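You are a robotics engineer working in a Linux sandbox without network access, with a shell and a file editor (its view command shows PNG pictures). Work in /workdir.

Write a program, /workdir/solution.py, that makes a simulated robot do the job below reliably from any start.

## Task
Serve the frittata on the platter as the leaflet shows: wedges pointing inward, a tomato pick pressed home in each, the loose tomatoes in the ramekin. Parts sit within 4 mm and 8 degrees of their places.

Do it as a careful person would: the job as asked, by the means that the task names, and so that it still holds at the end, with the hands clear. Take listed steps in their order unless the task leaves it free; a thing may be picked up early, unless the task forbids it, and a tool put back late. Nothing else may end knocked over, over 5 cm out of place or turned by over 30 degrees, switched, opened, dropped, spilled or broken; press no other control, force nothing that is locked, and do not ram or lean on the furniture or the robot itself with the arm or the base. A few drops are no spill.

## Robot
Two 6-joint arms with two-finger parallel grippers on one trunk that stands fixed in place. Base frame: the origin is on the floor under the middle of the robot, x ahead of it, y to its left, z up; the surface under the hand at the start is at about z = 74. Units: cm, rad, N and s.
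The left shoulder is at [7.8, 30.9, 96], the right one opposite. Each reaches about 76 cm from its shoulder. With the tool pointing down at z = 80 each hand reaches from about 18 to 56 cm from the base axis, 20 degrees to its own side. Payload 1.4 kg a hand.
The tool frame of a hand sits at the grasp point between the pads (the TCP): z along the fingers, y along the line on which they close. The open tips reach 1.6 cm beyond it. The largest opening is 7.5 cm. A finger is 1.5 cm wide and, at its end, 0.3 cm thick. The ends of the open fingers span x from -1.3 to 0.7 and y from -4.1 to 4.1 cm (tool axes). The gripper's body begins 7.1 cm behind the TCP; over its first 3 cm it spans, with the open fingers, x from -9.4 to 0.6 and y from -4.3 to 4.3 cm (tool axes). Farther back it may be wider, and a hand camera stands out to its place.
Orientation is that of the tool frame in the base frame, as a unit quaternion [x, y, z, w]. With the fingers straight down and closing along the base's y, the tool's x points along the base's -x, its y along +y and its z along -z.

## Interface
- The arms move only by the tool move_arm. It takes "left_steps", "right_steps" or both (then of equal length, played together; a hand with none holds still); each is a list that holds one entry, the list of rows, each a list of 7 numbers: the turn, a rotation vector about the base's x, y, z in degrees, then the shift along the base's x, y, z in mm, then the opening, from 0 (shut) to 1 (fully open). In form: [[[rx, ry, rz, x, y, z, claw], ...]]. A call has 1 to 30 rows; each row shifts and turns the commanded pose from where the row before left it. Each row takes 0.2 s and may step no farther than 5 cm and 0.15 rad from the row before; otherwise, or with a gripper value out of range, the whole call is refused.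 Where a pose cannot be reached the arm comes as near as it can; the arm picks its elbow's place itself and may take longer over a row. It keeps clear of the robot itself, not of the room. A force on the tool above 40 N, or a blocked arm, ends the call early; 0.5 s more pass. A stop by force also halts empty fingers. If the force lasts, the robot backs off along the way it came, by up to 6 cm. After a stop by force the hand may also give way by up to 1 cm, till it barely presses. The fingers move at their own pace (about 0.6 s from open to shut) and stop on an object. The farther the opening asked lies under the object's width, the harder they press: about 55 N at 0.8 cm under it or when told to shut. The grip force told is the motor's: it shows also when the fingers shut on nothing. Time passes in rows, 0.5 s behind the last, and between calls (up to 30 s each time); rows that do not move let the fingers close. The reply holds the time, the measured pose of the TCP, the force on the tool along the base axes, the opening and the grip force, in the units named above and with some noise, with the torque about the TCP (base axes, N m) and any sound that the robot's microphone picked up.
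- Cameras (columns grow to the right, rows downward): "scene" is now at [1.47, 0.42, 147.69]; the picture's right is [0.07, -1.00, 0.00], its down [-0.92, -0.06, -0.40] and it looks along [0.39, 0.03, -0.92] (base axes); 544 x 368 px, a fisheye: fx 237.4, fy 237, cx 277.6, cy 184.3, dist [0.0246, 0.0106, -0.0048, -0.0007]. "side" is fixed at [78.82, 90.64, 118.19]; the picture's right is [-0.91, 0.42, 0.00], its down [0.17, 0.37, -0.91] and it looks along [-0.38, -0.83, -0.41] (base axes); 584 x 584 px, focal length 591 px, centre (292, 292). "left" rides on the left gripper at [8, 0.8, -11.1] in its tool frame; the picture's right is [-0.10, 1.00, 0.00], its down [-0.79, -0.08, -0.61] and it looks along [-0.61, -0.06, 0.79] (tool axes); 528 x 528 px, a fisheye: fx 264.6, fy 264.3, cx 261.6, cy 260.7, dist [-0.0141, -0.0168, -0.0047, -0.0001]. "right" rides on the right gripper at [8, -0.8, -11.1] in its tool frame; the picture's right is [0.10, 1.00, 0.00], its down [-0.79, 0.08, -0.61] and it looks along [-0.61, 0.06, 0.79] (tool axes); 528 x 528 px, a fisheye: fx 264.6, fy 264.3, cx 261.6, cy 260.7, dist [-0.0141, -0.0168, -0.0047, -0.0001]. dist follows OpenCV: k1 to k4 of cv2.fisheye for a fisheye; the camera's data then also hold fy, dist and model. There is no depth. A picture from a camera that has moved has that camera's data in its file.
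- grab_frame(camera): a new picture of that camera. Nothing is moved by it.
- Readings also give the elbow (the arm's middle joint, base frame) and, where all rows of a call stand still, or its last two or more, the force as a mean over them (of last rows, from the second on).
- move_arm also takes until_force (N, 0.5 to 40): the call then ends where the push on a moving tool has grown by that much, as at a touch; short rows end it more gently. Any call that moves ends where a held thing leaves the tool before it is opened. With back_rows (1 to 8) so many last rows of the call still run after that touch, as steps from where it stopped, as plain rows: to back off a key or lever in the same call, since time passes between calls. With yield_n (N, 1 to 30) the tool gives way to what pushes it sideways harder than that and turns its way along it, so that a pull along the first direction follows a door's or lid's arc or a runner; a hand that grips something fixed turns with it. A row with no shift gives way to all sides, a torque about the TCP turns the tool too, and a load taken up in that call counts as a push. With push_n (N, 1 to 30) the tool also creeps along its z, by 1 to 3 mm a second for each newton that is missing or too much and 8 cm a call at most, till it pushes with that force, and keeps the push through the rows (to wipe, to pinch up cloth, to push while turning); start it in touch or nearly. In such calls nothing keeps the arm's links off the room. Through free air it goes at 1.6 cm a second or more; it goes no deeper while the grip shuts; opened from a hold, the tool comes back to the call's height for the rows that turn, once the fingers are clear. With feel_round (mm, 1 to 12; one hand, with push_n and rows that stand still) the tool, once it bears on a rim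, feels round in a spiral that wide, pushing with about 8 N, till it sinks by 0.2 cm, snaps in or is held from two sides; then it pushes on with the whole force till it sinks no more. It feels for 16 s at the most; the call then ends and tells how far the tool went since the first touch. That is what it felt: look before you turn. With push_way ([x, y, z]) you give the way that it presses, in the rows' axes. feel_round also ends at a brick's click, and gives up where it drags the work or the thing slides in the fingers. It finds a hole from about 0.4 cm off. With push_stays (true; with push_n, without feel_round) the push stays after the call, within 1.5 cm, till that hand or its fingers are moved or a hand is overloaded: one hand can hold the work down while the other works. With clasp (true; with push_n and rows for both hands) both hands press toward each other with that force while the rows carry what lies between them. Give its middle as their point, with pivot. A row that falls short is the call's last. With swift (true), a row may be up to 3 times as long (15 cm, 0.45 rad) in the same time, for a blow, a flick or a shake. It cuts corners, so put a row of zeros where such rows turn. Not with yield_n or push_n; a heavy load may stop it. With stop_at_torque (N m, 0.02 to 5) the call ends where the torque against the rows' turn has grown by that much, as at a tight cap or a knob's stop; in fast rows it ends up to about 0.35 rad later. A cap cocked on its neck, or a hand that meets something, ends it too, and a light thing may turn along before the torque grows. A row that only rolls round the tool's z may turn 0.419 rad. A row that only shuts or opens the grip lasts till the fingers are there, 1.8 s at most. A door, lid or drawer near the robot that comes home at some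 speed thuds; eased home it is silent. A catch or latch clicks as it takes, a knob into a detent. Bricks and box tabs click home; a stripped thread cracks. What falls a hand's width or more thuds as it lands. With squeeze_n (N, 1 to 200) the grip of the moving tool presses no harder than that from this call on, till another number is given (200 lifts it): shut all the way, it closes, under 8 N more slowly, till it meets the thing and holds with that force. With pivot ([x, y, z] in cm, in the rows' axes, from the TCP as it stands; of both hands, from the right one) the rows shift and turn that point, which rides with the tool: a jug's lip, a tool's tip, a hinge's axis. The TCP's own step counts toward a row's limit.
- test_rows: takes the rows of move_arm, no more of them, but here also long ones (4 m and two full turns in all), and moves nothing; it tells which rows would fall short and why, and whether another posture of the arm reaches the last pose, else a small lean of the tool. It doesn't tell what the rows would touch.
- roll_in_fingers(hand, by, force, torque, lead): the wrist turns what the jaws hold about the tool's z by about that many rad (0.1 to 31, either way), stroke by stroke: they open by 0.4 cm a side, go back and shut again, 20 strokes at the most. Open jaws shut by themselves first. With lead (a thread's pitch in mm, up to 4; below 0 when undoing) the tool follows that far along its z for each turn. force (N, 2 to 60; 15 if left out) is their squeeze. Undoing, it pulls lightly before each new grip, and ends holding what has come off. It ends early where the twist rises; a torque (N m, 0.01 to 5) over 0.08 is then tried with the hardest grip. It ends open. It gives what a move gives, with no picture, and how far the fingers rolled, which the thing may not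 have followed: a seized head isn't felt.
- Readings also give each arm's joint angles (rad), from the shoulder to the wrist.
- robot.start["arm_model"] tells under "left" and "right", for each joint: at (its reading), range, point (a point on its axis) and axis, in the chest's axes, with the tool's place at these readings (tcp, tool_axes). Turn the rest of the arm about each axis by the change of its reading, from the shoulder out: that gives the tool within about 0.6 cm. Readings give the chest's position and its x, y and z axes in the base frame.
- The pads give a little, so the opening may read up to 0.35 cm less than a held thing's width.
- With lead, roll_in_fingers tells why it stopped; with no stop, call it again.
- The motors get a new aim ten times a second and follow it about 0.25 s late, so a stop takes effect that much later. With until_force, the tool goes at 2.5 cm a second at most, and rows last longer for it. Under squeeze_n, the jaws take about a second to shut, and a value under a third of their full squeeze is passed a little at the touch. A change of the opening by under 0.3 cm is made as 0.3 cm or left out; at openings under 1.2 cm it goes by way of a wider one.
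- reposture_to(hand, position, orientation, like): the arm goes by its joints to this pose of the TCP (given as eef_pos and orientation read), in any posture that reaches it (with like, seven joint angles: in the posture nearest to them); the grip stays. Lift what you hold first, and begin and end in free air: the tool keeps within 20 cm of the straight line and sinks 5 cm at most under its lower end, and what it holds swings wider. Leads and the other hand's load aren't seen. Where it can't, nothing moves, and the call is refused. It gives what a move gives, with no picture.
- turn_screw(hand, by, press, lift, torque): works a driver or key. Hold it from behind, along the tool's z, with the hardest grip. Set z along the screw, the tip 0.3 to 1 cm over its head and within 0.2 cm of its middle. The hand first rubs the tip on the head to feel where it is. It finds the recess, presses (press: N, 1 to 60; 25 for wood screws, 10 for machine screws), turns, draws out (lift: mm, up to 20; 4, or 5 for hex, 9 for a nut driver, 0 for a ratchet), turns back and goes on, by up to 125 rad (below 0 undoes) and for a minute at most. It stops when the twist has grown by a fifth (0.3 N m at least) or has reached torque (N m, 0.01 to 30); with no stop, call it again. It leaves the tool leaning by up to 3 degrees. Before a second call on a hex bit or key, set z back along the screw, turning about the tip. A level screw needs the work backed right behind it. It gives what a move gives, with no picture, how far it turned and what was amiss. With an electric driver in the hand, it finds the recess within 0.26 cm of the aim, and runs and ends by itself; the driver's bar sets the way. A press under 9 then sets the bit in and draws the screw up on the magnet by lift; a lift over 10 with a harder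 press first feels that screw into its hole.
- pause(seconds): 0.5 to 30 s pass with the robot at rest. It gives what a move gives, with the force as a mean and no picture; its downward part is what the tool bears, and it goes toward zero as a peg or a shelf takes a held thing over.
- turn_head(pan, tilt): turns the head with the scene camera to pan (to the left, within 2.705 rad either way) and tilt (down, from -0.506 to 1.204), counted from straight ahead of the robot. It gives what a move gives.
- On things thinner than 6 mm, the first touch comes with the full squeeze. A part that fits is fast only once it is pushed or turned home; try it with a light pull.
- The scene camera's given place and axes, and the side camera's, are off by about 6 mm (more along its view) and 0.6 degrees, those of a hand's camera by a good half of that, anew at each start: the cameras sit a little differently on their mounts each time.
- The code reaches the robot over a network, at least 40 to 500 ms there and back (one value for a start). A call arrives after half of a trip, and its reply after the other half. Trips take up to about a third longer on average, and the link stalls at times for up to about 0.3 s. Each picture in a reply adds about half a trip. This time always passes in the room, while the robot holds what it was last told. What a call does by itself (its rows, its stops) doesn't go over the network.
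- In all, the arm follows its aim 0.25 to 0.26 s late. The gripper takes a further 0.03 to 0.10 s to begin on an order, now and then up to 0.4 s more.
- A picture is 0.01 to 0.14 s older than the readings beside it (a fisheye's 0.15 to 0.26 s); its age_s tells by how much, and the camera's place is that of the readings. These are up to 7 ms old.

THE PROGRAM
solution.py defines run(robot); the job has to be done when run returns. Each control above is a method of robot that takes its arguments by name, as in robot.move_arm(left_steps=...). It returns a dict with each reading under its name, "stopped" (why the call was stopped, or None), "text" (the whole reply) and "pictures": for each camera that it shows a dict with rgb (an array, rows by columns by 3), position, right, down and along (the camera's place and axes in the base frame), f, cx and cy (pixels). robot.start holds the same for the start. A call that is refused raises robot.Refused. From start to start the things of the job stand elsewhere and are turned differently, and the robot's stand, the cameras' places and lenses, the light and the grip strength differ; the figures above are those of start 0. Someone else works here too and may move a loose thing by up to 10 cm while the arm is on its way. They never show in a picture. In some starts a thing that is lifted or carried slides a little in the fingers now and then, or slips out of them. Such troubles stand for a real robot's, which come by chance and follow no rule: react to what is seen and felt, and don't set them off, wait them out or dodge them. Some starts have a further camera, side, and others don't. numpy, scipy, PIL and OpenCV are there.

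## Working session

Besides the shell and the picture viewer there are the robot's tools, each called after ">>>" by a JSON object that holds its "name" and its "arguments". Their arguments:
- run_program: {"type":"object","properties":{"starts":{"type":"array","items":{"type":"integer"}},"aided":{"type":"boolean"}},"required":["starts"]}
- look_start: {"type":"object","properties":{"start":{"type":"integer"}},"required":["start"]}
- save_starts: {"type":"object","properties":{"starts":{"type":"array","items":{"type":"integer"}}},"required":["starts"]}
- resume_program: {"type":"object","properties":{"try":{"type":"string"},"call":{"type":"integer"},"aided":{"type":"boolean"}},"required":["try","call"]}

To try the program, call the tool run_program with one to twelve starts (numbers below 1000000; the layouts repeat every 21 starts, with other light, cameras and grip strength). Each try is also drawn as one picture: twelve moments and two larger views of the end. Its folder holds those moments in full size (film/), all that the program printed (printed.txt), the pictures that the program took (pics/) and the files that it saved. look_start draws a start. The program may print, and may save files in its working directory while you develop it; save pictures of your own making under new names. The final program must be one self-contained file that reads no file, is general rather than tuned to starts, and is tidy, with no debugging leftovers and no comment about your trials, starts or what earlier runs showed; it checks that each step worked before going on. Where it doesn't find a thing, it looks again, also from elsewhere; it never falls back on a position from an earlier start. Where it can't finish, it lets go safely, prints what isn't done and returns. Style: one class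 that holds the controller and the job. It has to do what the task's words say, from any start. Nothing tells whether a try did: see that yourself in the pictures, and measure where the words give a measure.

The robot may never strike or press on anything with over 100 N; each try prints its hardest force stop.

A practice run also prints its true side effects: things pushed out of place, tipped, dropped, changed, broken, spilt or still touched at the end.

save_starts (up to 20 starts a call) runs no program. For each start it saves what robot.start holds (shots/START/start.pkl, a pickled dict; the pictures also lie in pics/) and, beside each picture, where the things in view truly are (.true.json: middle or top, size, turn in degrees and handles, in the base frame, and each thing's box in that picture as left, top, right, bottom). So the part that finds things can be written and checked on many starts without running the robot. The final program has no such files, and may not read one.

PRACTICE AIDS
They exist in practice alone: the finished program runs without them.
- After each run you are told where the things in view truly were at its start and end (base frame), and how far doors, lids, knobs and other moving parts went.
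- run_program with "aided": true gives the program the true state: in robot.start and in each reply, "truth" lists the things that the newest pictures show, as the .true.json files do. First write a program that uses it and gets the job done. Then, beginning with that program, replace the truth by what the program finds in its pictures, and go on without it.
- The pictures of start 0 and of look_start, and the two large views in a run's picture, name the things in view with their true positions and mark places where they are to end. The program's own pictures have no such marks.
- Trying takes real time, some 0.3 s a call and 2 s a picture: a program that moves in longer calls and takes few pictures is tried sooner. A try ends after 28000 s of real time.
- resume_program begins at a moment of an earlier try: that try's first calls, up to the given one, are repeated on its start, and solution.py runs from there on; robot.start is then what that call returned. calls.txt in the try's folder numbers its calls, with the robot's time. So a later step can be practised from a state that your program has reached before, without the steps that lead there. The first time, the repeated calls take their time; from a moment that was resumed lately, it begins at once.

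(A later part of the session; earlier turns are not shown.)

```bash
cd /workdir; cat src/f_look.py src/g_handle.py
```

```text
    # ------------------------------------------------------------ looking

    def all(self, *kinds, home=None):
        return [thing for thing in self.scene.things if thing.kind in kinds and home in (None, thing.home)]

    def look(self, arm):
        view = make_view(self.robot.grab_frame(camera=arm.name)["pictures"][arm.name], arm, self.other(arm))
        arm.reading = view.reading
        return view

    def survey(self):
        """Looks over the whole table, finds the things, maps all else and calibrates the arms."""
        views, things = [], self.scene.things
        for arm in self.arms:
            if things:
                self.park(arm)
            arm.claw = 1.0
            self.swing(arm, joint_angles(arm, HOME[arm.name]))
        for shift in (0, 3, -3)[:1 if things else 3]:
            for arm in self.arms:
                for q in survey_postures(arm, np.array([-abs(shift), shift, abs(shift)])):
                    self.swing(arm, q)
                    views.append(self.look(arm))
                self.swing(arm, joint_angles(arm, HOME[arm.name]))
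                arm.table = table_colour([view for view in views if view.arm is arm])
            things[:] = still_there(views, things, self.arms)
            make_out(views, things, self.arms)
            if not any(missing(things, kind) for kind in COUNTS):
                break
        for arm in self.arms:
            arm.flaw_mean, arm.flaw_hold = arm.flaws, 1e6 * np.diag(FLAW_SPREAD ** -2)
        if not self.all("platter"):
            raise RuntimeError("the platter was not found")
        self.platter, self.lost = self.all("platter")[0], []
        align_ribs(views, self.platter, but(things, self.platter))
        self.scene.field = distance_field(map_heights(views, things))
        return views

    def lose(self, thing):
        self.scene.things = but(self.scene.things, thing)
        self.lost.append(thing)

    def lose_load(self, arm):
        arm.load.pose = true_pose(arm) @ arm.held
        self.lost.append(arm.load)
        arm.load = None

    def seek(self, thing):
        """Looks for a lost thing around its last place, and then over the whole table."""
        point, views = np.r_[thing.pose[:2, 3], TABLE + 1], []
        arm = min(self.arms, key=lambda arm: norm(point - arm.base))
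        area = (norm(MAP - point) < 25) & (self.scene.field[..., 0] > 0)
        wanted, arm.claw = {thing.kind, "pick" if pierced(thing) else thing.kind}, 1.0
        for count in range(5 if thing.kind != "platter" else 0):
            self.travel(arm, viewpoint(self.scene, arm, point, views, distances=(8, 12) if count < 3 else (14, 18)))
            views.append(self.look(arm))
            for found in find_things(views, self.scene.things, area) if count in (2, 4) else []:
                found.tries = thing.tries
                self.scene.things.append(found)
                wanted.discard(found.kind)
            if not wanted:
                return
        self.survey()

    def move_platter(self, frame):
        for thing in [thing for thing in self.scene.things if rides(self.platter, thing)]:
            thing.pose = frame @ inverse(self.platter.pose) @ thing.pose
        self.platter.pose = frame

    def observe(self, arm, focus=(), loose=(), reach=30, felt=False):
        """Takes a picture where the hand is, and fits what it holds, the things in focus and the hand's own place to it."""
        view = self.look(arm)
        if arm.load:
            arm.load.pose = view.tool @ arm.held
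        self.refit([view], focus, loose, [arm.load] if arm.load else [], reach, felt)
        arm.slack = view.slack
        if arm.load:
            self.refit_load(arm, view)
        return view

    def refit_load(self, arm, view):
        """Fits what the hand holds anew, since it may have slid in the fingers."""
        load = arm.load
        load.pose = view.tool @ arm.held
        pin_depth(tie(load, 0.08, 0.08, 0.15, 0.15), view)
        if load.kind == "pick":
            # Its outline tells too little of its lean toward the camera.
            load.hold[:3, :3] += np.outer(view.tool[:3, 1], view.tool[:3, 1]) / 0.004 ** 2
        adjust([view], [load], (6, 3, 1.5), self.scene.things, reach=16)
        share = load.shown / len(outline(load.parts[0], UP * 99)[0])
        if share > 0.4 and load.match > 0.6:
            arm.held = inverse(view.tool) @ load.pose
            if share > 0.52 and load.kind != "ramekin":
                arm.midlines.append(off_midline(load, arm.held))
        arm.held = centred(arm, load, arm.held)
        load.pose = view.tool @ arm.held

    def refit(self, views, focus=(), loose=(), others=(), reach=30, felt=False):
        """Fits the things in focus anew, of which the loose ones may be a little off; those around them are landmarks.

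        A thing in focus that is not found counts as lost, unless the fingers have just felt it.
        """
        things, leeway = self.scene.things, 0.03 * len(views) ** 2
        near = [thing for thing in things if among(thing, focus) or any(
            norm(pos(thing.pose) - pos(view.tool)) < 14 + 1.5 * thing.parts[0].size for view in views)]
        before = [thing.pose for thing in near]

        def tied(thing):
            hold_still(thing, among(thing, loose), leeway)
            return pin_depth(thing, views[0]) if felt and among(thing, focus) and held_by_sides(thing, views[0].tool) else thing

        for thing in loose:
            adjust(views, [tied(thing)], (5, 2.5), [*others, *but(things, thing)], reach)
        adjust(views, [tied(thing) for thing in near], (4, 2, 1.2), [*others, *but(things, *near)],
               arms=[arm for arm in self.arms if any(view.arm is arm for view in views)])
        kept = focus if len(views) > 1 else loose
        if among(self.platter, kept):
            align_ribs(views, self.platter, [*others, *but(things, self.platter)])
        after, gone = [thing.pose for thing in near], [thing for thing in focus if vanished(thing, things) and not felt]
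        for thing, frame in zip(near, before):
            thing.pose = frame
        for thing in gone:
            if reach < 30 or not among(thing, loose):
                return self.refit(views, focus, [*but(loose, thing), thing], others)
            self.lose(thing)
            raise RuntimeError("the %s is not where it was" % thing.kind)
        for thing, frame in sorted(zip(near, after), key=lambda pair: pair[0] is not self.platter):
            if among(thing, kept) and among(thing, focus) and clearly_seen(thing):
                if thing is self.platter:
                    self.move_platter(frame)
                thing.pose = frame

    def inspect(self, arm, thing, count=2):
        """Looks down on a thing from several sides and fits it anew; on the platter also all that is served there."""
        views = []
        for _ in range(count):
            self.travel(arm, viewpoint(self.scene, arm, pos(thing.pose), views))
            views.append(self.look(arm))
        served = [self.platter, *self.all("ramekin", "wedge", home=True)]
        self.refit(views, [thing, *served] if rim_gap(thing, pos(self.platter.pose)) < 0 else [thing], [thing])
        if thing.kind in ("wedge", "ramekin") and thing.match < 0.78:
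            # One end of it may have come to rest on something.
            tipped = thing.pose @ placed(about(1, deg([22, 10])), HEEL, HEEL) if thing.kind == "wedge" else [shifted(thing.pose, 0.4 * UP)]
            rival = fitted(views, thing.kind, tipped, but(self.scene.things, thing))
            if rival.match > thing.match + 0.1:
                thing.pose, thing.match = rival.pose, rival.match
        if not clearly_seen(thing):
            self.lose(thing)
            raise RuntimeError("the %s is not seen clearly" % thing.kind)
        thing.inspected = True

    def sight_pick(self, arm):
        """Fits the pick in a hand to the pictures of both hands, at whatever angle it is."""
        views, rivals = [self.look(arm), self.look(self.other(arm))], []
        for angle in tip_angle(arm.held), *deg([25, 45, 65, 90, 115]):
            remount(views)
            pick = make_thing("pick", views[0].tool @ pose(about(1, angle - tip_angle(arm.held)) @ rot(arm.held), pos(arm.held)))
            adjust(views, [tie(pick, 0.3, 0.3, 0.3, 0.3)], (5, 3, 1.5, 1.2), reach=10, arms=self.arms)
            rivals.append(Record(score=pick.shown * pick.match, held=inverse(views[0].tool) @ pick.pose, slack=views[1].slack))
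        best = max(rivals, key=lambda rival: rival.score)
        if best.score < 20:
            raise RuntimeError("the pick is not seen in the hand")
        arm.held, self.other(arm).slack = best.held, best.slack

    # ------------------------------------------------------------ handling things

    def take_up(self, grasp):
        """Looks at the thing from above its grasp, goes down, grips it and lifts it; tells whether it did.

        A flat look tells too little of the distance, so for such a grasp the thing is inspected first and planned for anew.
        """
        arm, thing, planned = grasp.arm, grasp.thing, grasp.thing.pose
        if not thing.inspected and unit(pos(backed(grasp.tool, HOVER) @ arm.seat) - pos(planned))[2] < 0.6:
            self.inspect(arm, thing)
            return False
        arm.claw, thing.tries = grasp.gap / FULL_GAP, thing.tries + 1
        self.hover(arm, grasp.tool)
        self.observe(arm, [thing], [] if thing.inspected else [thing])
        if has_shifted(thing, planned):
            self.inspect(arm, thing)
            raise RuntimeError("the %s has shifted" % thing.kind)
        if not self.grip(grasp, shifted(grasp.tool, pos(thing.pose) - pos(planned))):
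            self.fingers(arm, grasp.gap)
            self.rise(arm)
            self.lose(thing)
            raise RuntimeError("the grip on the %s failed" % thing.kind)
        if thing.kind == "ramekin":
            thing.pose = squared(thing, true_pose(arm))
        self.observe(arm, [thing], [thing], 12, felt=True)
        arm.load, arm.held, arm.grip = thing, centred(arm, thing, inverse(true_pose(arm)) @ thing.pose), arm.gap
        self.scene.things, thing.origin, thing.home, thing.inspected = but(self.scene.things, thing), thing.pose, False, False
        self.rise(arm)
        return True

    def grip(self, grasp, tool):
        """Goes down to this pose, or onto the table if that is just below, and closes the fingers; tells whether they hold the thing."""
        arm, squeeze = grasp.arm, {"wedge": SNUGLY, "ramekin": FIRMLY}.get(grasp.thing.kind)
        self.descend(arm, tool)
        if hand_points(tool, grasp.gap)[:, 2].min() < TABLE + 0.2:
            self.line(arm, shifted(tool, -0.4 * UP), touching=True)
        if norm(pos(true_pose(arm)) - pos(tool)) > 0.7 or not self.close_on(arm, grasp.width):
            return False
        least = 0.9 * arm.gap - 0.15
        if squeeze:
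            # Under a limit on the squeeze, the fingers keep up the grip even if the thing shifts in them.
            self.fingers(arm, 0, squeeze)
        return arm.gap > least

    def choose_release(self, arm, places):
        arm.load.pose = true_pose(arm) @ arm.held
        release = plan_release(self.scene, arm, places())
        if release is None:
            raise RuntimeError("the %s cannot be set down as it is held" % arm.load.kind)
        return release

    def set_down(self, arm, places, focus=()):
        """Sets what the hand holds on the best of the places, which a function lists, and looks where it came to lie."""
        thing = arm.load
        for _ in range(3):
            release = self.choose_release(arm, places)
            if norm(twist_to(true_pose(arm), raised(arm, release.frame @ inverse(arm.held), HOVER)) * [6, 6, 6, 1, 1, 1]) < 2:
                break
            self.hover(arm, release.frame @ inverse(arm.held))
            self.observe(arm, focus)
        local = inverse(self.platter.pose) @ release.frame

        def goal(height):
            return raised(arm, self.platter.pose @ local @ inverse(arm.held), height)

        self.line(arm, goal(1.5))
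        if focus:
            self.observe(arm, focus)
        self.settle(arm, goal(0.6), 0.15, pos(arm.held), 2)
        self.line(arm, goal(-0.1), touching=True)
        self.settle(arm, goal(-0.1), 0.15, pos(arm.held), 3, touching=True)
        self.let_go(arm, release.gap)
        thing.pose = self.platter.pose @ local
        thing.pose = shifted(thing.pose, -fall(thing) * UP)
        if topples(thing):
            self.lose(thing)
        elif among(self.platter, focus):
            self.inspect(arm, thing)
        else:
            self.observe(arm, [*focus, thing], [thing], 12)

    def let_go(self, arm, gap):
        arm.load.pose = true_pose(arm) @ arm.held
        self.scene.things.append(arm.load)
        arm.load = None
        self.fingers(arm, gap)
        self.rise(arm)

    def lay_aside(self, arm, user):
        """Lays what the hand holds where it is handy for the arm that is to use it and no lost thing can be, or else where it was."""
        arm.load.pose, arm.load.tries = true_pose(arm) @ arm.held, arm.load.tries - 1
        spare = spare_places(self.scene, arm, user, arm.load, 30)
        for thing in self.lost:
            spare.costs += 200 * (norm(pos(spare.frames) - pos(thing.pose)) < thing.parts[0].size + 15)
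        frames, costs = np.vstack([spare.frames, [arm.load.origin]]), np.r_[spare.costs, 150]
        self.set_down(arm, lambda: choice(np.vstack([frames, shifted(frames, 0.5 * UP)]), np.r_[costs, costs + 10]))

    def shove(self, arm, push):
        thing = push.thing
        if not thing.inspected:
            return self.inspect(arm, thing)
        arm.claw, thing.tries = 0.0, thing.tries + 1
        self.hover(arm, push.start)
        self.observe(arm, [thing])
        self.descend(arm, push.start)
        self.line(arm, push.end, 0.4, touching=True)
        self.line(arm, shifted(true_pose(arm), 0.8 * unit(pos(push.start) - pos(push.end)) + 0.5 * UP), touching=True)
        self.rise(arm)
        thing.pose = push.after
        self.lose(thing)

    def slide_platter(self, goal):
        """Pinches the rim and draws the platter to a place."""
        way, planned = (goal - pos(self.platter.pose)) * [1, 1, 0], pos(self.platter.pose)
        pinches = [pinch for pinch in (plan_slide(self.scene, arm, self.platter, way) for arm in self.arms) if pinch]
        if not pinches:
            raise RuntimeError("the platter's rim cannot be reached")
        pinch = min(pinches, key=lambda pinch: pinch.cost)
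        arm, pinch.arm.claw = pinch.arm, RIM_GAP / FULL_GAP
        self.hover(arm, pinch.tool)
        self.observe(arm, [self.platter], [self.platter])
        if norm(pos(self.platter.pose) - planned) > 1:
            raise RuntimeError("the platter has shifted")
        self.descend(arm, shifted(pinch.tool, pos(self.platter.pose) - planned - 0.15 * UP))
        self.fingers(arm, 0, 30)
        start, frame, gone = true_pose(arm), self.platter.pose, 0.0
        try:
            for _ in range(int(norm(way) / 2.5) + 4):
                # Steps are added to the command, so that the soft joints keep the load that they have taken up.
                step = joint_angles(arm, shifted(start, min(gone + 2.5, norm(way)) * unit(way) - 0.2 * UP)) - true_angles(arm)
                if not 0.15 < arm.gap < 1.4 or not self.send([arm], [arm.command + np.outer(steady(10), step)]):
                    raise RuntimeError("the hand is not on the rim")
                gone = (apply(true_pose(arm), FINGERTIP) - apply(start, FINGERTIP)) @ unit(way)
                self.move_platter(shifted(frame, gone * unit(way)))
                if gone > norm(way) - 0.4:
                    break
        finally:
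            self.relax([arm])
            self.fingers(arm, RIM_GAP)
            self.rise(arm)
            self.observe(arm, [self.platter], [self.platter])

    def pivot(self, arm):
        """While one hand holds a pick lightly by its tomato, a fingertip of the other swings its stick downward."""
        helper = self.other(arm)
        tool, rotation = plan_pivot(self.scene, arm, helper)
        self.park(helper)
        self.travel(arm, joint_angles(arm, tool))

        def pegs(angles, backs):
            return joint_angles(helper, peg_poses(true_pose(arm), arm.held, rotation, angles, backs))

        helper.claw, aim = 0.0, TIP_ANGLE
        self.travel(helper, pegs(tip_angle(arm.held) + deg(30), 7)[0], meeting=True)
        self.sight_pick(arm)
        for _ in range(3 if tip_angle(arm.held) < MOST_TIP_ANGLE else 0):
            side = np.sign(tip_angle(arm.held) - TIP_ANGLE)
            first, last = tip_angle(arm.held) + side * deg(32), aim + side * deg(6)
            self.swing(helper, pegs(first, 2.5)[0])
            self.follow([helper], [np.vstack([pegs(first, [1.6, 0.8, 0.2]), pegs(first + eased(16) * (last - first), 0)])], touching=True)
            self.follow([helper], [pegs(last + side * deg(14), [0, 0, 1, 2.5, 4.5, 6, 7])], touching=True)
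            self.fingers(arm, 0, FIRMLY)
            self.sight_pick(arm)
            if abs(tip_angle(arm.held) - TIP_ANGLE) < deg(10):
                return self.park(helper)
            aim -= np.clip(tip_angle(arm.held) - TIP_ANGLE, -0.25, 0.25)
            self.fingers(arm, 0, GENTLY)
        raise RuntimeError("the pick does not turn in the fingers")

    def press_home(self, arm):
        """Pushes down at the tip of the held pick, harder and harder, until it is heard to snap in.

        The joints give way as far as the push loads them. The robot may stop the hand for that, but the push has acted by then.
        """
        rest, give = arm.command, jacobian(arm, arm.reading, apply(arm.held, PICK_TIP))[:3].T @ -UP / STIFFNESS
        for force in range(5, 36, 5):
            self.send([arm], [arm.command + np.outer([0.25, 0.5, 0.75, 1, 1, 1], rest + force * give - arm.command)])
            snapped = "snap" in self.reply["text"]
            if snapped or not arm.load:
                break
        self.relax([arm])
        if not snapped:
            raise RuntimeError("the pick did not go home")

    def enter_hole(self, arm, wedge):
        """Lowers the tip of the held pick into the hole.

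        Where it stalls, it is tried a little nearer and farther. The hole's funnel draws the wedge toward
        a tip that is off, which tells where to aim.
        """
        def goal(height):
            upright = turn_between(rot(true_pose(arm)) @ arm.held[:3, 2], UP) @ rot(true_pose(arm))
            return placed(upright, pos(arm.held), apply(wedge.pose, PICK_SEAT) + height * UP + aim + offset * polar(heading(upright[:, 2])))

        aim = np.zeros(3)
        for offset in (0, -0.2, 0.3, -0.5, 0.6, -0.2, 0.2):
            hole = apply(wedge.pose, HOLE)
            self.line(arm, goal(2.8), touching=True)
            self.observe(arm, [wedge], [wedge])
            aim = np.clip(aim + bool(offset) * (hole - apply(wedge.pose, HOLE)) * [1, 1, 0], -0.4, 0.4)
            self.settle(arm, goal(2.5), 0.1, apply(arm.held, PICK_TIP))
            self.line(arm, goal(0.7), 0.4, touching=True)
            if apply(true_pose(arm), pos(arm.held))[2] < apply(wedge.pose, PICK_SEAT)[2] + 1.3:
                return self.line(arm, goal(-0.1), touching=True)
            self.line(arm, shifted(true_pose(arm), 1.5 * UP), touching=True)
        raise RuntimeError("the pick missed the hole")

    def pierce(self, arm, wedge):
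        """Leads the held pick into the hole of a wedge and presses it home."""
        release = self.choose_release(arm, lambda: pick_places(wedge, arm.held))
        self.hover(arm, shifted(release.frame @ inverse(arm.held), 1.5 * UP))
        self.observe(arm, [wedge], [wedge])
        self.enter_hole(arm, wedge)
        self.press_home(arm)
        wedge.pose = shifted(wedge.pose, (apply(true_pose(arm), pos(arm.held)) - apply(wedge.pose, PICK_SEAT)) * [1, 1, 0])
        arm.load, wedge.parts, wedge.home, wedge.tries = None, PIERCED_WEDGE, False, 0
        self.true_up(arm, wedge)
        self.fingers(arm, release.gap)
        self.rise(arm)
        self.inspect(arm, wedge)

    def true_up(self, arm, wedge):
        """Piercing draws a wedge a little aside; the hand lifts it by its pick just clear of the floor and centres it in its slot."""
        self.observe(arm, [wedge], [wedge], 12, felt=True)
        held, lack = inverse(true_pose(arm)) @ wedge.pose, twist_to(wedge.pose, nearest_slot(self.platter, wedge)) * [0, 0, 1, 1, 1, 0]
        if norm(lack * [0, 0, 2, 1, 1, 0]) > 0.15:
            goal = shifted(nudged(wedge.pose, lack), 0.2 * UP) @ inverse(held)
            self.line(arm, goal, touching=True)
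            self.settle(arm, goal, 0.08, pos(held), touching=True)
            wedge.pose = nudged(wedge.pose, twist_to(wedge.pose, true_pose(arm) @ held) * [0, 0, 1, 1, 1, 0])
```

```bash
cd /workdir; cat src/h_job.py src/z_run.py; cat dev/wrap_dev.py
```

```text
    # ------------------------------------------------------------ the job

    def best_grasp(self, arm, things, places, limit):
        """A good grasp on one of the things, the nearest first; `places` tells for each where it is to go."""
        options = []
        for thing in things:
            grasp = plan_grasp(self.scene, arm, thing, places(thing), limit)
            if grasp:
                grasp.cost += 1.5 * thing.tries
                options.append(grasp)
                if grasp.cost < 1.5:
                    break
        return min(options, key=lambda grasp: grasp.cost, default=None)

    def fetch(self, arm, kind, places):
        """Takes up a thing of this kind; where none can be taken as it lies, makes one handier. Tells whether the hand holds one."""
        things = sorted(self.all(kind, home=False), key=lambda thing: norm(pos(thing.pose) - pos(self.platter.pose)))
        things = self.strays(kind)[:1] or things
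        grasp = self.best_grasp(arm, [thing for thing in things if not on_its_side(thing)], lambda thing: places, 7)
        if grasp is None:
            self.make_handy(arm, things)
        return bool(grasp) and self.take_up(grasp)

    def make_handy(self, user, things):
        """Moves one of the things to a free place near the arm that is to use it, or else gives one a push."""
        for wedge in filter(on_its_side, things):
            self.find_hole(user, wedge)
        options = []
        for arm in (user, self.other(user)):
            if all(grasp.cost > 3 for grasp in options):
                options += filter(None, [self.best_grasp(arm, things, lambda thing: spare_places(self.scene, arm, user, thing), 20)])
        grasp = min(options, key=lambda grasp: grasp.cost, default=None)
        for thing in things:
            if thing.kind in SHOVES and (grasp is None or grasp.cost > 14 + 3 * thing.tries):
                push = plan_shove(self.scene, user, thing)
                if push:
                    return self.shove(user, push)
        if grasp is None:
            self.lose(things[0])
            raise RuntimeError("no %s can be reached" % things[0].kind)
        if self.take_up(grasp):
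            self.lay_aside(grasp.arm, user)

    def find_hole(self, arm, wedge):
        """Looks at both faces of a wedge on its side, and turns its model so that the face with the hole is its top."""
        flips, views = pose(about(0, FLIPS), np.zeros(3)), []
        for face in wedge.pose @ flips:
            self.travel(arm, viewpoint(self.scene, arm, apply(face, HOLE), (), unit(face[:3, 2] + 0.6 * UP), (4, 7)))
            views.append(self.look(arm))
        self.refit(views, [wedge], [wedge])
        depths = [hole_depth(views, face, but(self.scene.things, wedge)) for face in wedge.pose @ flips]
        wedge.pose, wedge.hole_seen = wedge.pose @ flips[np.argmax(depths)], np.ptp(depths) > 0.15

    def clear(self, things):
        """Lays one of these things aside; tells whether there was any."""
        for thing in things:
            if thing.tries < 4:
                thing.tries += 1
                self.make_handy(self.left if thing.kind == "wedge" else self.right, [thing])
                return True
        return False

    def bring_platter(self, goal):
        """Takes one step toward having the platter at a place."""
        lane = np.linspace(pos(self.platter.pose), goal, 12)
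        beside = [thing for thing in self.all(*ORDER) if not rides(self.platter, thing)]
        if not self.clear(thing for thing in beside if in_the_way(thing, lane)):
            self.slide_platter(goal)
            for thing in beside:
                if rim_gap(thing, lane) < 0.3:
                    self.lose(thing)

    def strays(self, *kinds):
        """The things of these kinds that lie on or against the platter, but not in their place."""
        return [thing for thing in self.all(*kinds, home=False) if rim_gap(thing, pos(self.platter.pose)) < 0.3]

    def serve(self, kind):
        ahead, aside, _ = pos(self.platter.pose) - self.scene.lane[-1]
        if not -4 < ahead < 2.5 or abs(aside) > 3.5:
            self.bring_platter(self.scene.lane[-1])
        elif not self.clear(self.strays(*ORDER[ORDER.index(kind) + 1:])):
            getattr(self, "serve_" + kind)()

    def serve_ramekin(self):
        if self.fetch(self.right, "ramekin", ramekin_places(self.platter)):
            self.set_down(self.right, lambda: ramekin_places(self.platter), [self.platter])

    def serve_tomato(self):
        ramekin = self.all("ramekin", home=True)[0]
        if self.fetch(self.right, "tomato", None):
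            self.set_down(self.right, lambda: tomato_places(self.right, self.platter, ramekin, self.all("tomato")), [ramekin])

    def serve_wedge(self):
        """Fills the slot in which a wedge lies amiss, or else the farthest empty one."""
        spots, strays = pos(slots(self.platter)), self.strays("wedge")[:1]
        costs = norm(spots - pos(strays[0].pose)) if strays else -norm(spots - self.left.base)
        for wedge in but(self.all("wedge"), *strays):
            costs[distance_to(wedge, spots) < 2.2] = np.inf

        def places():
            return choice(slots(self.platter)[[costs.argmin()]])

        if np.isinf(costs.min()):
            self.make_handy(self.left, strays)
        elif self.fetch(self.left, "wedge", places()):
            self.set_down(self.left, places, [self.platter])

    def bare_wedges(self):
        return [wedge for wedge in self.all("wedge", home=True) if not pierced(wedge)]

    def serve_pick(self):
        arm = self.right
        wedge = max(self.bare_wedges(), key=lambda wedge: norm(pos(wedge.pose) - arm.base))
        if self.fetch(arm, "pick", None):
            self.pivot(arm)
            self.pierce(arm, wedge)

    def take_stock(self):
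        """Marks what is in its place."""
        for pick, wedge in itertools.product(self.all("pick"), self.all("wedge")):
            if norm(pos(pick.pose) - apply(wedge.pose, PICK_SEAT)) < 0.3:
                self.scene.things, wedge.parts = but(self.scene.things, pick), PIERCED_WEDGE
        for kind in ORDER:
            for thing in self.all(kind):
                thing.home = in_place(self.scene.things, self.platter, thing)

    def search(self, kind):
        self.searches[kind] += 1
        self.survey()

    def check(self):
        self.inspect(self.right, self.platter, 3)
        self.checked = True

    def next_step(self):
        """The name of the first thing that is still to be done and has not failed too often, and the method for it."""
        self.take_stock()
        ready = {"ramekin": True, "tomato": self.all("ramekin", home=True), "wedge": True, "pick": self.bare_wedges()}
        for kind in ORDER:
            if ready[kind] and self.failures[kind] < PATIENCE:
                if self.all(kind, home=False):
                    return kind, lambda: self.serve(kind)
                if missing(self.scene.things, kind) and self.searches[kind] < 2:
                    return kind, lambda: self.search(kind)
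        return (None, None) if self.checked or self.failures["check"] >= PATIENCE else ("check", self.check)

    def recover(self):
        """Frees the hands after a step went wrong, and looks for whatever got lost."""
        for arm in self.arms:
            if arm.load and (arm.gap < 0.4 * arm.grip or arm.squeeze < 0.5):
                self.lose_load(arm)
            if not arm.load and arm.squeeze > 0.5:
                self.fingers(arm, arm.gap + 1.4)
            if clearance(self.scene, arm, true_angles(arm)[None], arm.gap, load_points(arm))[0] < 1.5:
                self.rise(arm)
        for arm in self.arms:
            if arm.load:
                self.lay_aside(arm, arm)
        while self.lost:
            if missing(self.scene.things, self.lost[0].kind):
                self.seek(self.lost[0])
            del self.lost[:1]

    def step(self):
        """Does the next step; tells whether there was one."""
        name = "recovery"
        try:
            if self.failures[name] < PATIENCE and (self.troubled or self.lost):
                self.recover()
            self.troubled = False
            name, action = (None, None) if any(arm.load for arm in self.arms) else self.next_step()
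            if name:
                self.checked = False
                action()
        except (RuntimeError, ValueError, self.robot.Refused) as trouble:
            print("trying again:", trouble)
            self.failures[name] += 1
            self.troubled = True
        return name is not None

    def begin(self):
        self.survey()
        self.scene.lane = np.linspace(pos(self.platter.pose), workplace(self.scene, self.arms, self.platter), 12)

    def withdraw(self, arm):
        """Lowers and lets go of whatever the hand still holds, and takes the hand away."""
        try:
            if arm.load:
                height = apply(true_pose(arm), load_points(arm))[:, 2].min() - TABLE
                self.line(arm, shifted(true_pose(arm), -height * UP), touching=True)
                self.let_go(arm, arm.gap + 1.5)
            self.park(arm)
        except (RuntimeError, self.robot.Refused) as trouble:
            print("the %s hand is not clear: %s" % (arm.name, trouble))

    def report(self):
        served = Counter(thing.kind for thing in self.all(*ORDER, home=True))
        served["pick"] = sum(map(pierced, self.scene.things))
        undone = ["%s (%d of %d)" % (kind, COUNTS[kind] - served[kind], COUNTS[kind]) for kind in ORDER if served[kind] < COUNTS[kind]]
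        print("not in place: " + ", ".join(undone) if undone else "the frittata is served")

    def do_job(self):
        try:
            self.begin()
            for _ in range(MOST_STEPS):
                if not self.step():
                    break
        except (RuntimeError, self.robot.Refused) as trouble:
            print("giving up:", trouble)
        for arm in self.arms:
            self.withdraw(arm)
        self.report()


def run(robot):
    FrittataServer(robot).do_job()


import pickle, copy, os, json, time, glob, traceback, sys
np.set_printoptions(precision=2, suppress=True, linewidth=220)
DBG = None
def dbg(*a):
    print(*a, file=DBG, flush=True)
class Counting:
    def __init__(s, robot, n): s.r, s.n, s.start, s.Refused, s.truth, s.clock = robot, n, robot.start, robot.Refused, [], 0
    def __getattr__(s, name):
        f = getattr(s.r, name)
        def call(**k):
            r = f(**k); s.n += 1; s.clock = r.get("clock", s.clock)
            if r.get("truth"): s.truth = r["truth"]
            for ln in r["text"].split("\n"):
                if name != "grab_frame" and not ln.startswith(('clock', 'left_', 'right_', 'chest', 'head pan', 'left joints allow', 'right joints allow', 'stops so far')): dbg('   TEXT', s.n, ln[:200])
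            return r
        return call
def yawd(T): return round(float(np.degrees(heading(T[:3, 0]))), 1)
class Dev(FrittataServer):
    def say(s, *a): dbg('[%d %.0fs]' % (s.robot.n, s.robot.clock), *a)
    def truth_of(s, t):
        m = [u for u in s.robot.truth if u['name'].split()[-1] == t.kind]
        if not m: return ''
        u = min(m, key=lambda u: norm(np.array(u['centre']) - pos(t.pose)))
        return 'true %s %s/%s' % (u['centre'], u['yaw'], u['tilt'])
    def overlay(s, view, tag):
        k = 1.5; im = cv2.resize((255 * (view.rgb[..., ::-1] / 255.) ** .75).astype(np.uint8), None, fx=k, fy=k, interpolation=cv2.INTER_CUBIC)
        for t in s.scene.things + [a.load for a in s.arms if a.load]:
            for part in t.parts:
                P, _ = outline(part, apply(inverse(t.pose), pos(view.eye)))
                for p in project(view, apply(t.pose, P))[::2]: cv2.circle(im, tuple(np.int32((p.clip(-999, 2000) * k - .5) * 16)), 12, (255, 255, 0), -1, cv2.LINE_AA, 4)
        os.makedirs('ov', exist_ok=True); cv2.imwrite('ov/%04d_%s.jpg' % (s.robot.n, tag), im)
    def observe(s, arm, focus=(), loose=(), *a, **k):
        before = [t.pose for t in focus]; held = arm.held; s.seen = None
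        state = copy.deepcopy(dict(arms=s.arms, things=s.scene.things, focus=focus, loose=loose, platter=s.platter))
        try: return super().observe(arm, focus, loose, *a, **k)
        finally:
            v = s.seen; s.overlay(v, arm.name[0])
            os.makedirs('obs', exist_ok=True); pickle.dump((state, arm.name, s.pic, s.robot.truth), open('obs/%04d.pkl' % s.robot.n, 'wb'))
            s.say('  obs', arm.name[0], 'slack', v.slack * 1e3, *['| %s %s %s d%s m%.2f/%d %s' % (t.kind, pos(t.pose), yawd(t.pose), twist_to(b, t.pose) * [57, 57, 57, 1, 1, 1], t.match, t.due, s.truth_of(t)) for t, b in zip(focus, before)],
                  *(['| HELD %s at %s d%s m%.2f/%d b%.0f %s' % (pos(arm.held), pos(true_pose(arm) @ arm.held), twist_to(held, arm.held) * [57, 57, 57, 1, 1, 1], arm.load.match, arm.load.due, np.degrees(tip_angle(arm.held)), s.truth_of(arm.load))] if arm.load else []))
    def inspect(s, arm, thing, *a):
        b = thing.pose; s.views = []; s.pics = []; state = copy.deepcopy(dict(arms=s.arms, things=s.scene.things, platter=s.platter, thing=thing))
        try: super().inspect(arm, thing, *a)
        finally:
            os.makedirs('ins', exist_ok=True); pickle.dump((state, arm.name, s.pics, [v.way for v in s.views], s.robot.truth), open('ins/%04d.pkl' % s.robot.n, 'wb'))
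            for i, v in enumerate(s.views): s.overlay(v, 'i%d' % i)
            L = inverse(s.platter.pose) @ thing.pose; k = (np.floor(heading(pos(L)) / SECTOR) + .5) * SECTOR
            s.say('  INSPECT', thing.kind, 'd', twist_to(b, thing.pose) * [57, 57, 57, 1, 1, 1], 'm%.2f/%d' % (thing.match, thing.due), 'local', pos(L) @ about(2, k) - [9.08, 0, 2.1] if thing.kind == 'wedge' else pos(L), '%.0f' % np.degrees(wrap(heading(L[:3, 0]) - k)), 'platter', pos(s.platter.pose), yawd(s.platter.pose), 'elev', [round(np.degrees(np.arcsin(unit(pos(v.eye) - pos(thing.pose))[2]))) for v in s.views]); s.views = []
    def sight_pick(s, arm):
        b = arm.held; s.views = []; s.pics = []; state = copy.deepcopy(dict(arms=s.arms, things=s.scene.things))
        try: super().sight_pick(arm)
        finally:
            arm.load.pose = s.views[0].tool @ arm.held; v = s.views[1]; v.slack = v.arm.slack; v.tool, v.eye = mounted(v, v.arm.flaws)
            for i, v in enumerate(s.views): s.overlay(v, 's%d' % i)
            os.makedirs('two', exist_ok=True); pickle.dump((state, s.pics, s.robot.truth), open('two/%04d.pkl' % s.robot.n, 'wb'))
            s.say('  SIGHT', pos(arm.held), 'b%.0f->%.0f' % tuple(np.degrees([tip_angle(b), tip_angle(arm.held)])), 'y%.2f' % arm.held[1, 2], 'at', pos(arm.load.pose), 'tilt %.0f' % np.degrees(np.arccos(arm.load.pose[2, 2])), s.truth_of(arm.load), 'hs', v.slack * 1e3)
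    def line(s, arm, goal, *a, **k):
        super().line(arm, goal, *a, **k)
        if arm.load and arm.load.kind == 'pick': s.say('  line lack', pos(goal @ arm.held) - pos(true_pose(arm) @ arm.held), s.reply[arm.name + '_ft_force'])
    def look(s, arm):
        s.pic = s.robot.grab_frame(camera=arm.name)["pictures"][arm.name]; s.pics = getattr(s, 'pics', [])[-4:] + [s.pic]; s.seen = make_view(s.pic, arm, s.other(arm)); arm.reading = s.seen.reading; s.views = getattr(s, 'views', [])[-4:] + [s.seen]; return s.seen
    def follow(s, arms, paths, touching=False, **k):
        pre = [dict(hand=a.name, n=s.robot.n, q0=a.reading, c0=a.command, w0=a.way, t0=true_angles(a), goal=np.array(p)[-1], rows=len(p), touching=touching) for a, p in zip(arms, paths)]
        try: super().follow(arms, paths, touching, **k)
        finally:
            with open('follow.pkl', 'ab') as f:
                for a, d in zip(arms, pre): pickle.dump(dict(d, q1=a.reading, c1=a.command, w1=a.way, t1=true_angles(a), F=s.reply[a.name + '_ft_force'], loads=joint_loads(a, a.reading)), f)
    def send(s, arms, commands, **k):
        r = super().send(arms, commands, **k)
        if getattr(s, 'pressing', 0): a = arms[0]; s.say('  press', s.reply[a.name + '_ft_force'], apply(true_pose(a), pos(a.held)))
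        if getattr(s, 'verbose', 0):
            a = arms[0]; J = jacobian(a, a.reading, FINGERTIP); dq = a.command - a.reading
            s.say('   send', a.name[0], apply(true_pose(a), FINGERTIP), 'dq', dq * 1e3, 'F', np.linalg.lstsq(J[:3].T, dq * STIFFNESS, rcond=None)[0], s.reply[a.name + '_ft_force'], a.gap)
        return r
    def settle(s, arm, goal, *a, **k):
        n = s.robot.n; super().settle(arm, goal, *a, **k); p = a[1] if len(a) > 1 else PAD; s.say('  settle', arm.name[0], s.robot.n - n, apply(goal, p) - apply(true_pose(arm), p))
    def fingers(s, arm, gap, *a):
        super().fingers(arm, gap, *a); s.say('  fingers %.2f' % gap, *a, (arm.gap, arm.squeeze))
    def find_hole(s, arm, wedge):
        s.views = []
        try: super().find_hole(arm, wedge)
        finally:
            for i, v in enumerate(s.views): s.overlay(v, 'h%d' % i)
            s.say('  HOLE', [hole_depth(s.views, wedge.pose @ pose(about(0, a), np.zeros(3)), but(s.scene.things, wedge)) for a in FLIPS], wedge.hole_seen, wedge.pose[:3, 2], 'm%.2f' % wedge.match)
    def press_home(s, arm):
        s.pressing = True
        try: super().press_home(arm)
        finally: s.pressing = False
    def take_up(s, g):
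        R = rot(g.tool) @ DOWNWARD; bank = np.arcsin(R[2, 1]); yaw = heading(R[:, 1]) - np.pi / 2; m = (about(2, yaw) @ about(0, bank)).T @ R
        s.say('TAKE', g.arm.name, g.thing.kind, pos(g.thing.pose), 'gap %.1f cost %.1f' % (g.gap, g.cost), 'ybt', np.degrees([wrap(yaw), bank, np.arctan2(m[2, 0], m[0, 0])]).round(), 'at', apply(inverse(g.thing.pose) @ g.tool, PAD), 'I' * g.thing.inspected); return super().take_up(g)
    def choose_release(s, arm, places):
        r = super().choose_release(arm, places); s.say('  release', pos(r.frame), yawd(r.frame), 'gap %.1f cost %.1f' % (r.gap, r.cost)); return r
    def tr(s, tag=''):
        s.robot.grab_frame(camera='scene'); T = s.robot.truth; p = [u for u in T if 'platter' in u['name']][0]; a = np.radians(p['yaw'] + 90); out = []
        for u in T:
            d = np.array(u['centre']) - p['centre']
            if 'wedge' in u['name'] and norm(d[:2]) < 13:
                k = int(np.floor((heading(d) - a) / SECTOR)) % 6; mid = (k + .5) * SECTOR + a; out.append((k, *((d @ about(2, mid))[:2] - [9.08, 0]).round(1).tolist(), round(np.degrees(wrap(np.radians(u['yaw']) - mid)))))
        s.say('TR', tag, p['centre'], p['yaw'], sorted(out))
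    def save(s):
        for a in s.arms: a.seen = None
        d = {k: v for k, v in vars(s).items() if k not in ('robot', 'seen', 'pic', 'reply', 'views', 'pics')}; d['scene'] = Record(things=s.scene.things, field=None, lane=s.scene.lane); d['reply'] = {k: v for k, v in s.reply.items() if k != 'pictures'}
        if getattr(s, 'field_id', None) != id(s.scene.field):
            s.field_id = id(s.scene.field); s.field_file = d['field_file'] = os.path.abspath('field%d.npy' % s.robot.n); np.save(s.field_file, s.scene.field.astype(np.float16))
        os.makedirs('ck', exist_ok=True); pickle.dump((s.robot.n, d), open('ck/%04d.pkl' % s.robot.n, 'wb'))
for name in ('pivot', 'pierce', 'true_up', 'slide_platter', 'shove', 'seek', 'survey', 'recover', 'lay_aside', 'set_down', 'park'):
    def make(name):
        def f(s, *a, **k):
            s.say(name.upper()); return getattr(FrittataServer, name)(s, *a, **k)
        return f
    setattr(Dev, name, make(name))
def run(robot):
    global DBG
    DBG = open('dbg.txt', 'w'); cfg = json.load(open('/workdir/dev/cfg.json')); t0 = time.time()
    if robot.start['clock'] > 0.5:
        n, d = pickle.load(open(cfg['resume'], 'rb')); s = Dev.__new__(Dev); vars(s).update(d); s.robot = Counting(robot, n)
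        s.checked = False; s.searches = getattr(s, 'searches', Counter())
        s.scene.field = np.load(s.field_file).astype(np.float32); s.field_id = id(s.scene.field)
        for t in s.scene.things: t.parts = PIERCED_WEDGE if pierced(t) else SHAPES[t.kind]
        for t in s.scene.things: t.hole_seen = False; t.inspected = getattr(t, 'inspected', False)
        for a in s.arms: a.midlines = getattr(a, 'midlines', [0.0])
        for a in s.arms: a.rival = arm_spheres(s.other(a), joint_angles(s.other(a), HOME[s.other(a).name]))
        if n == 48: s.scene.lane = np.linspace(pos(s.platter.pose), workplace(s.scene, s.arms, s.platter), 12)
    else:
        s = Dev(Counting(robot, 0)); s.begin(); s.say('found', {k: len(s.all(k)) for k in COUNTS}, pos(s.platter.pose), yawd(s.platter.pose), s.scene.lane[-1])
    import builtins; old = builtins.print
    def both(*a, **k):
        if 'file' not in k: s.say('PRINT', *a)
        old(*a, **k)
    globals()['print'] = both
    try:
        if cfg.get('script'): exec(open(cfg["script"]).read(), dict(globals(), s=s))
        else:
            for i in range(cfg.get('steps', 200)):
                s.save(); s.say('STEP', i, {k: len(s.all(k, home=True)) for k in ORDER}, sum(map(pierced, s.scene.things)), 'real %.0f' % (time.time() - t0))
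                if not s.step(): break
                if sum(s.failures.values()) > cfg.get('fails', 99): break
            s.save(); [s.withdraw(a) for a in s.arms]; s.report(); s.tr('end')
        s.save()
    except Exception:
        dbg(traceback.format_exc()); old(traceback.format_exc()[-700:])
    old('calls', s.robot.n, [len(s.all(k, home=True)) for k in ORDER[:3]], sum(map(pierced, s.scene.things)), 'real %.0f' % (time.time() - t0))
```

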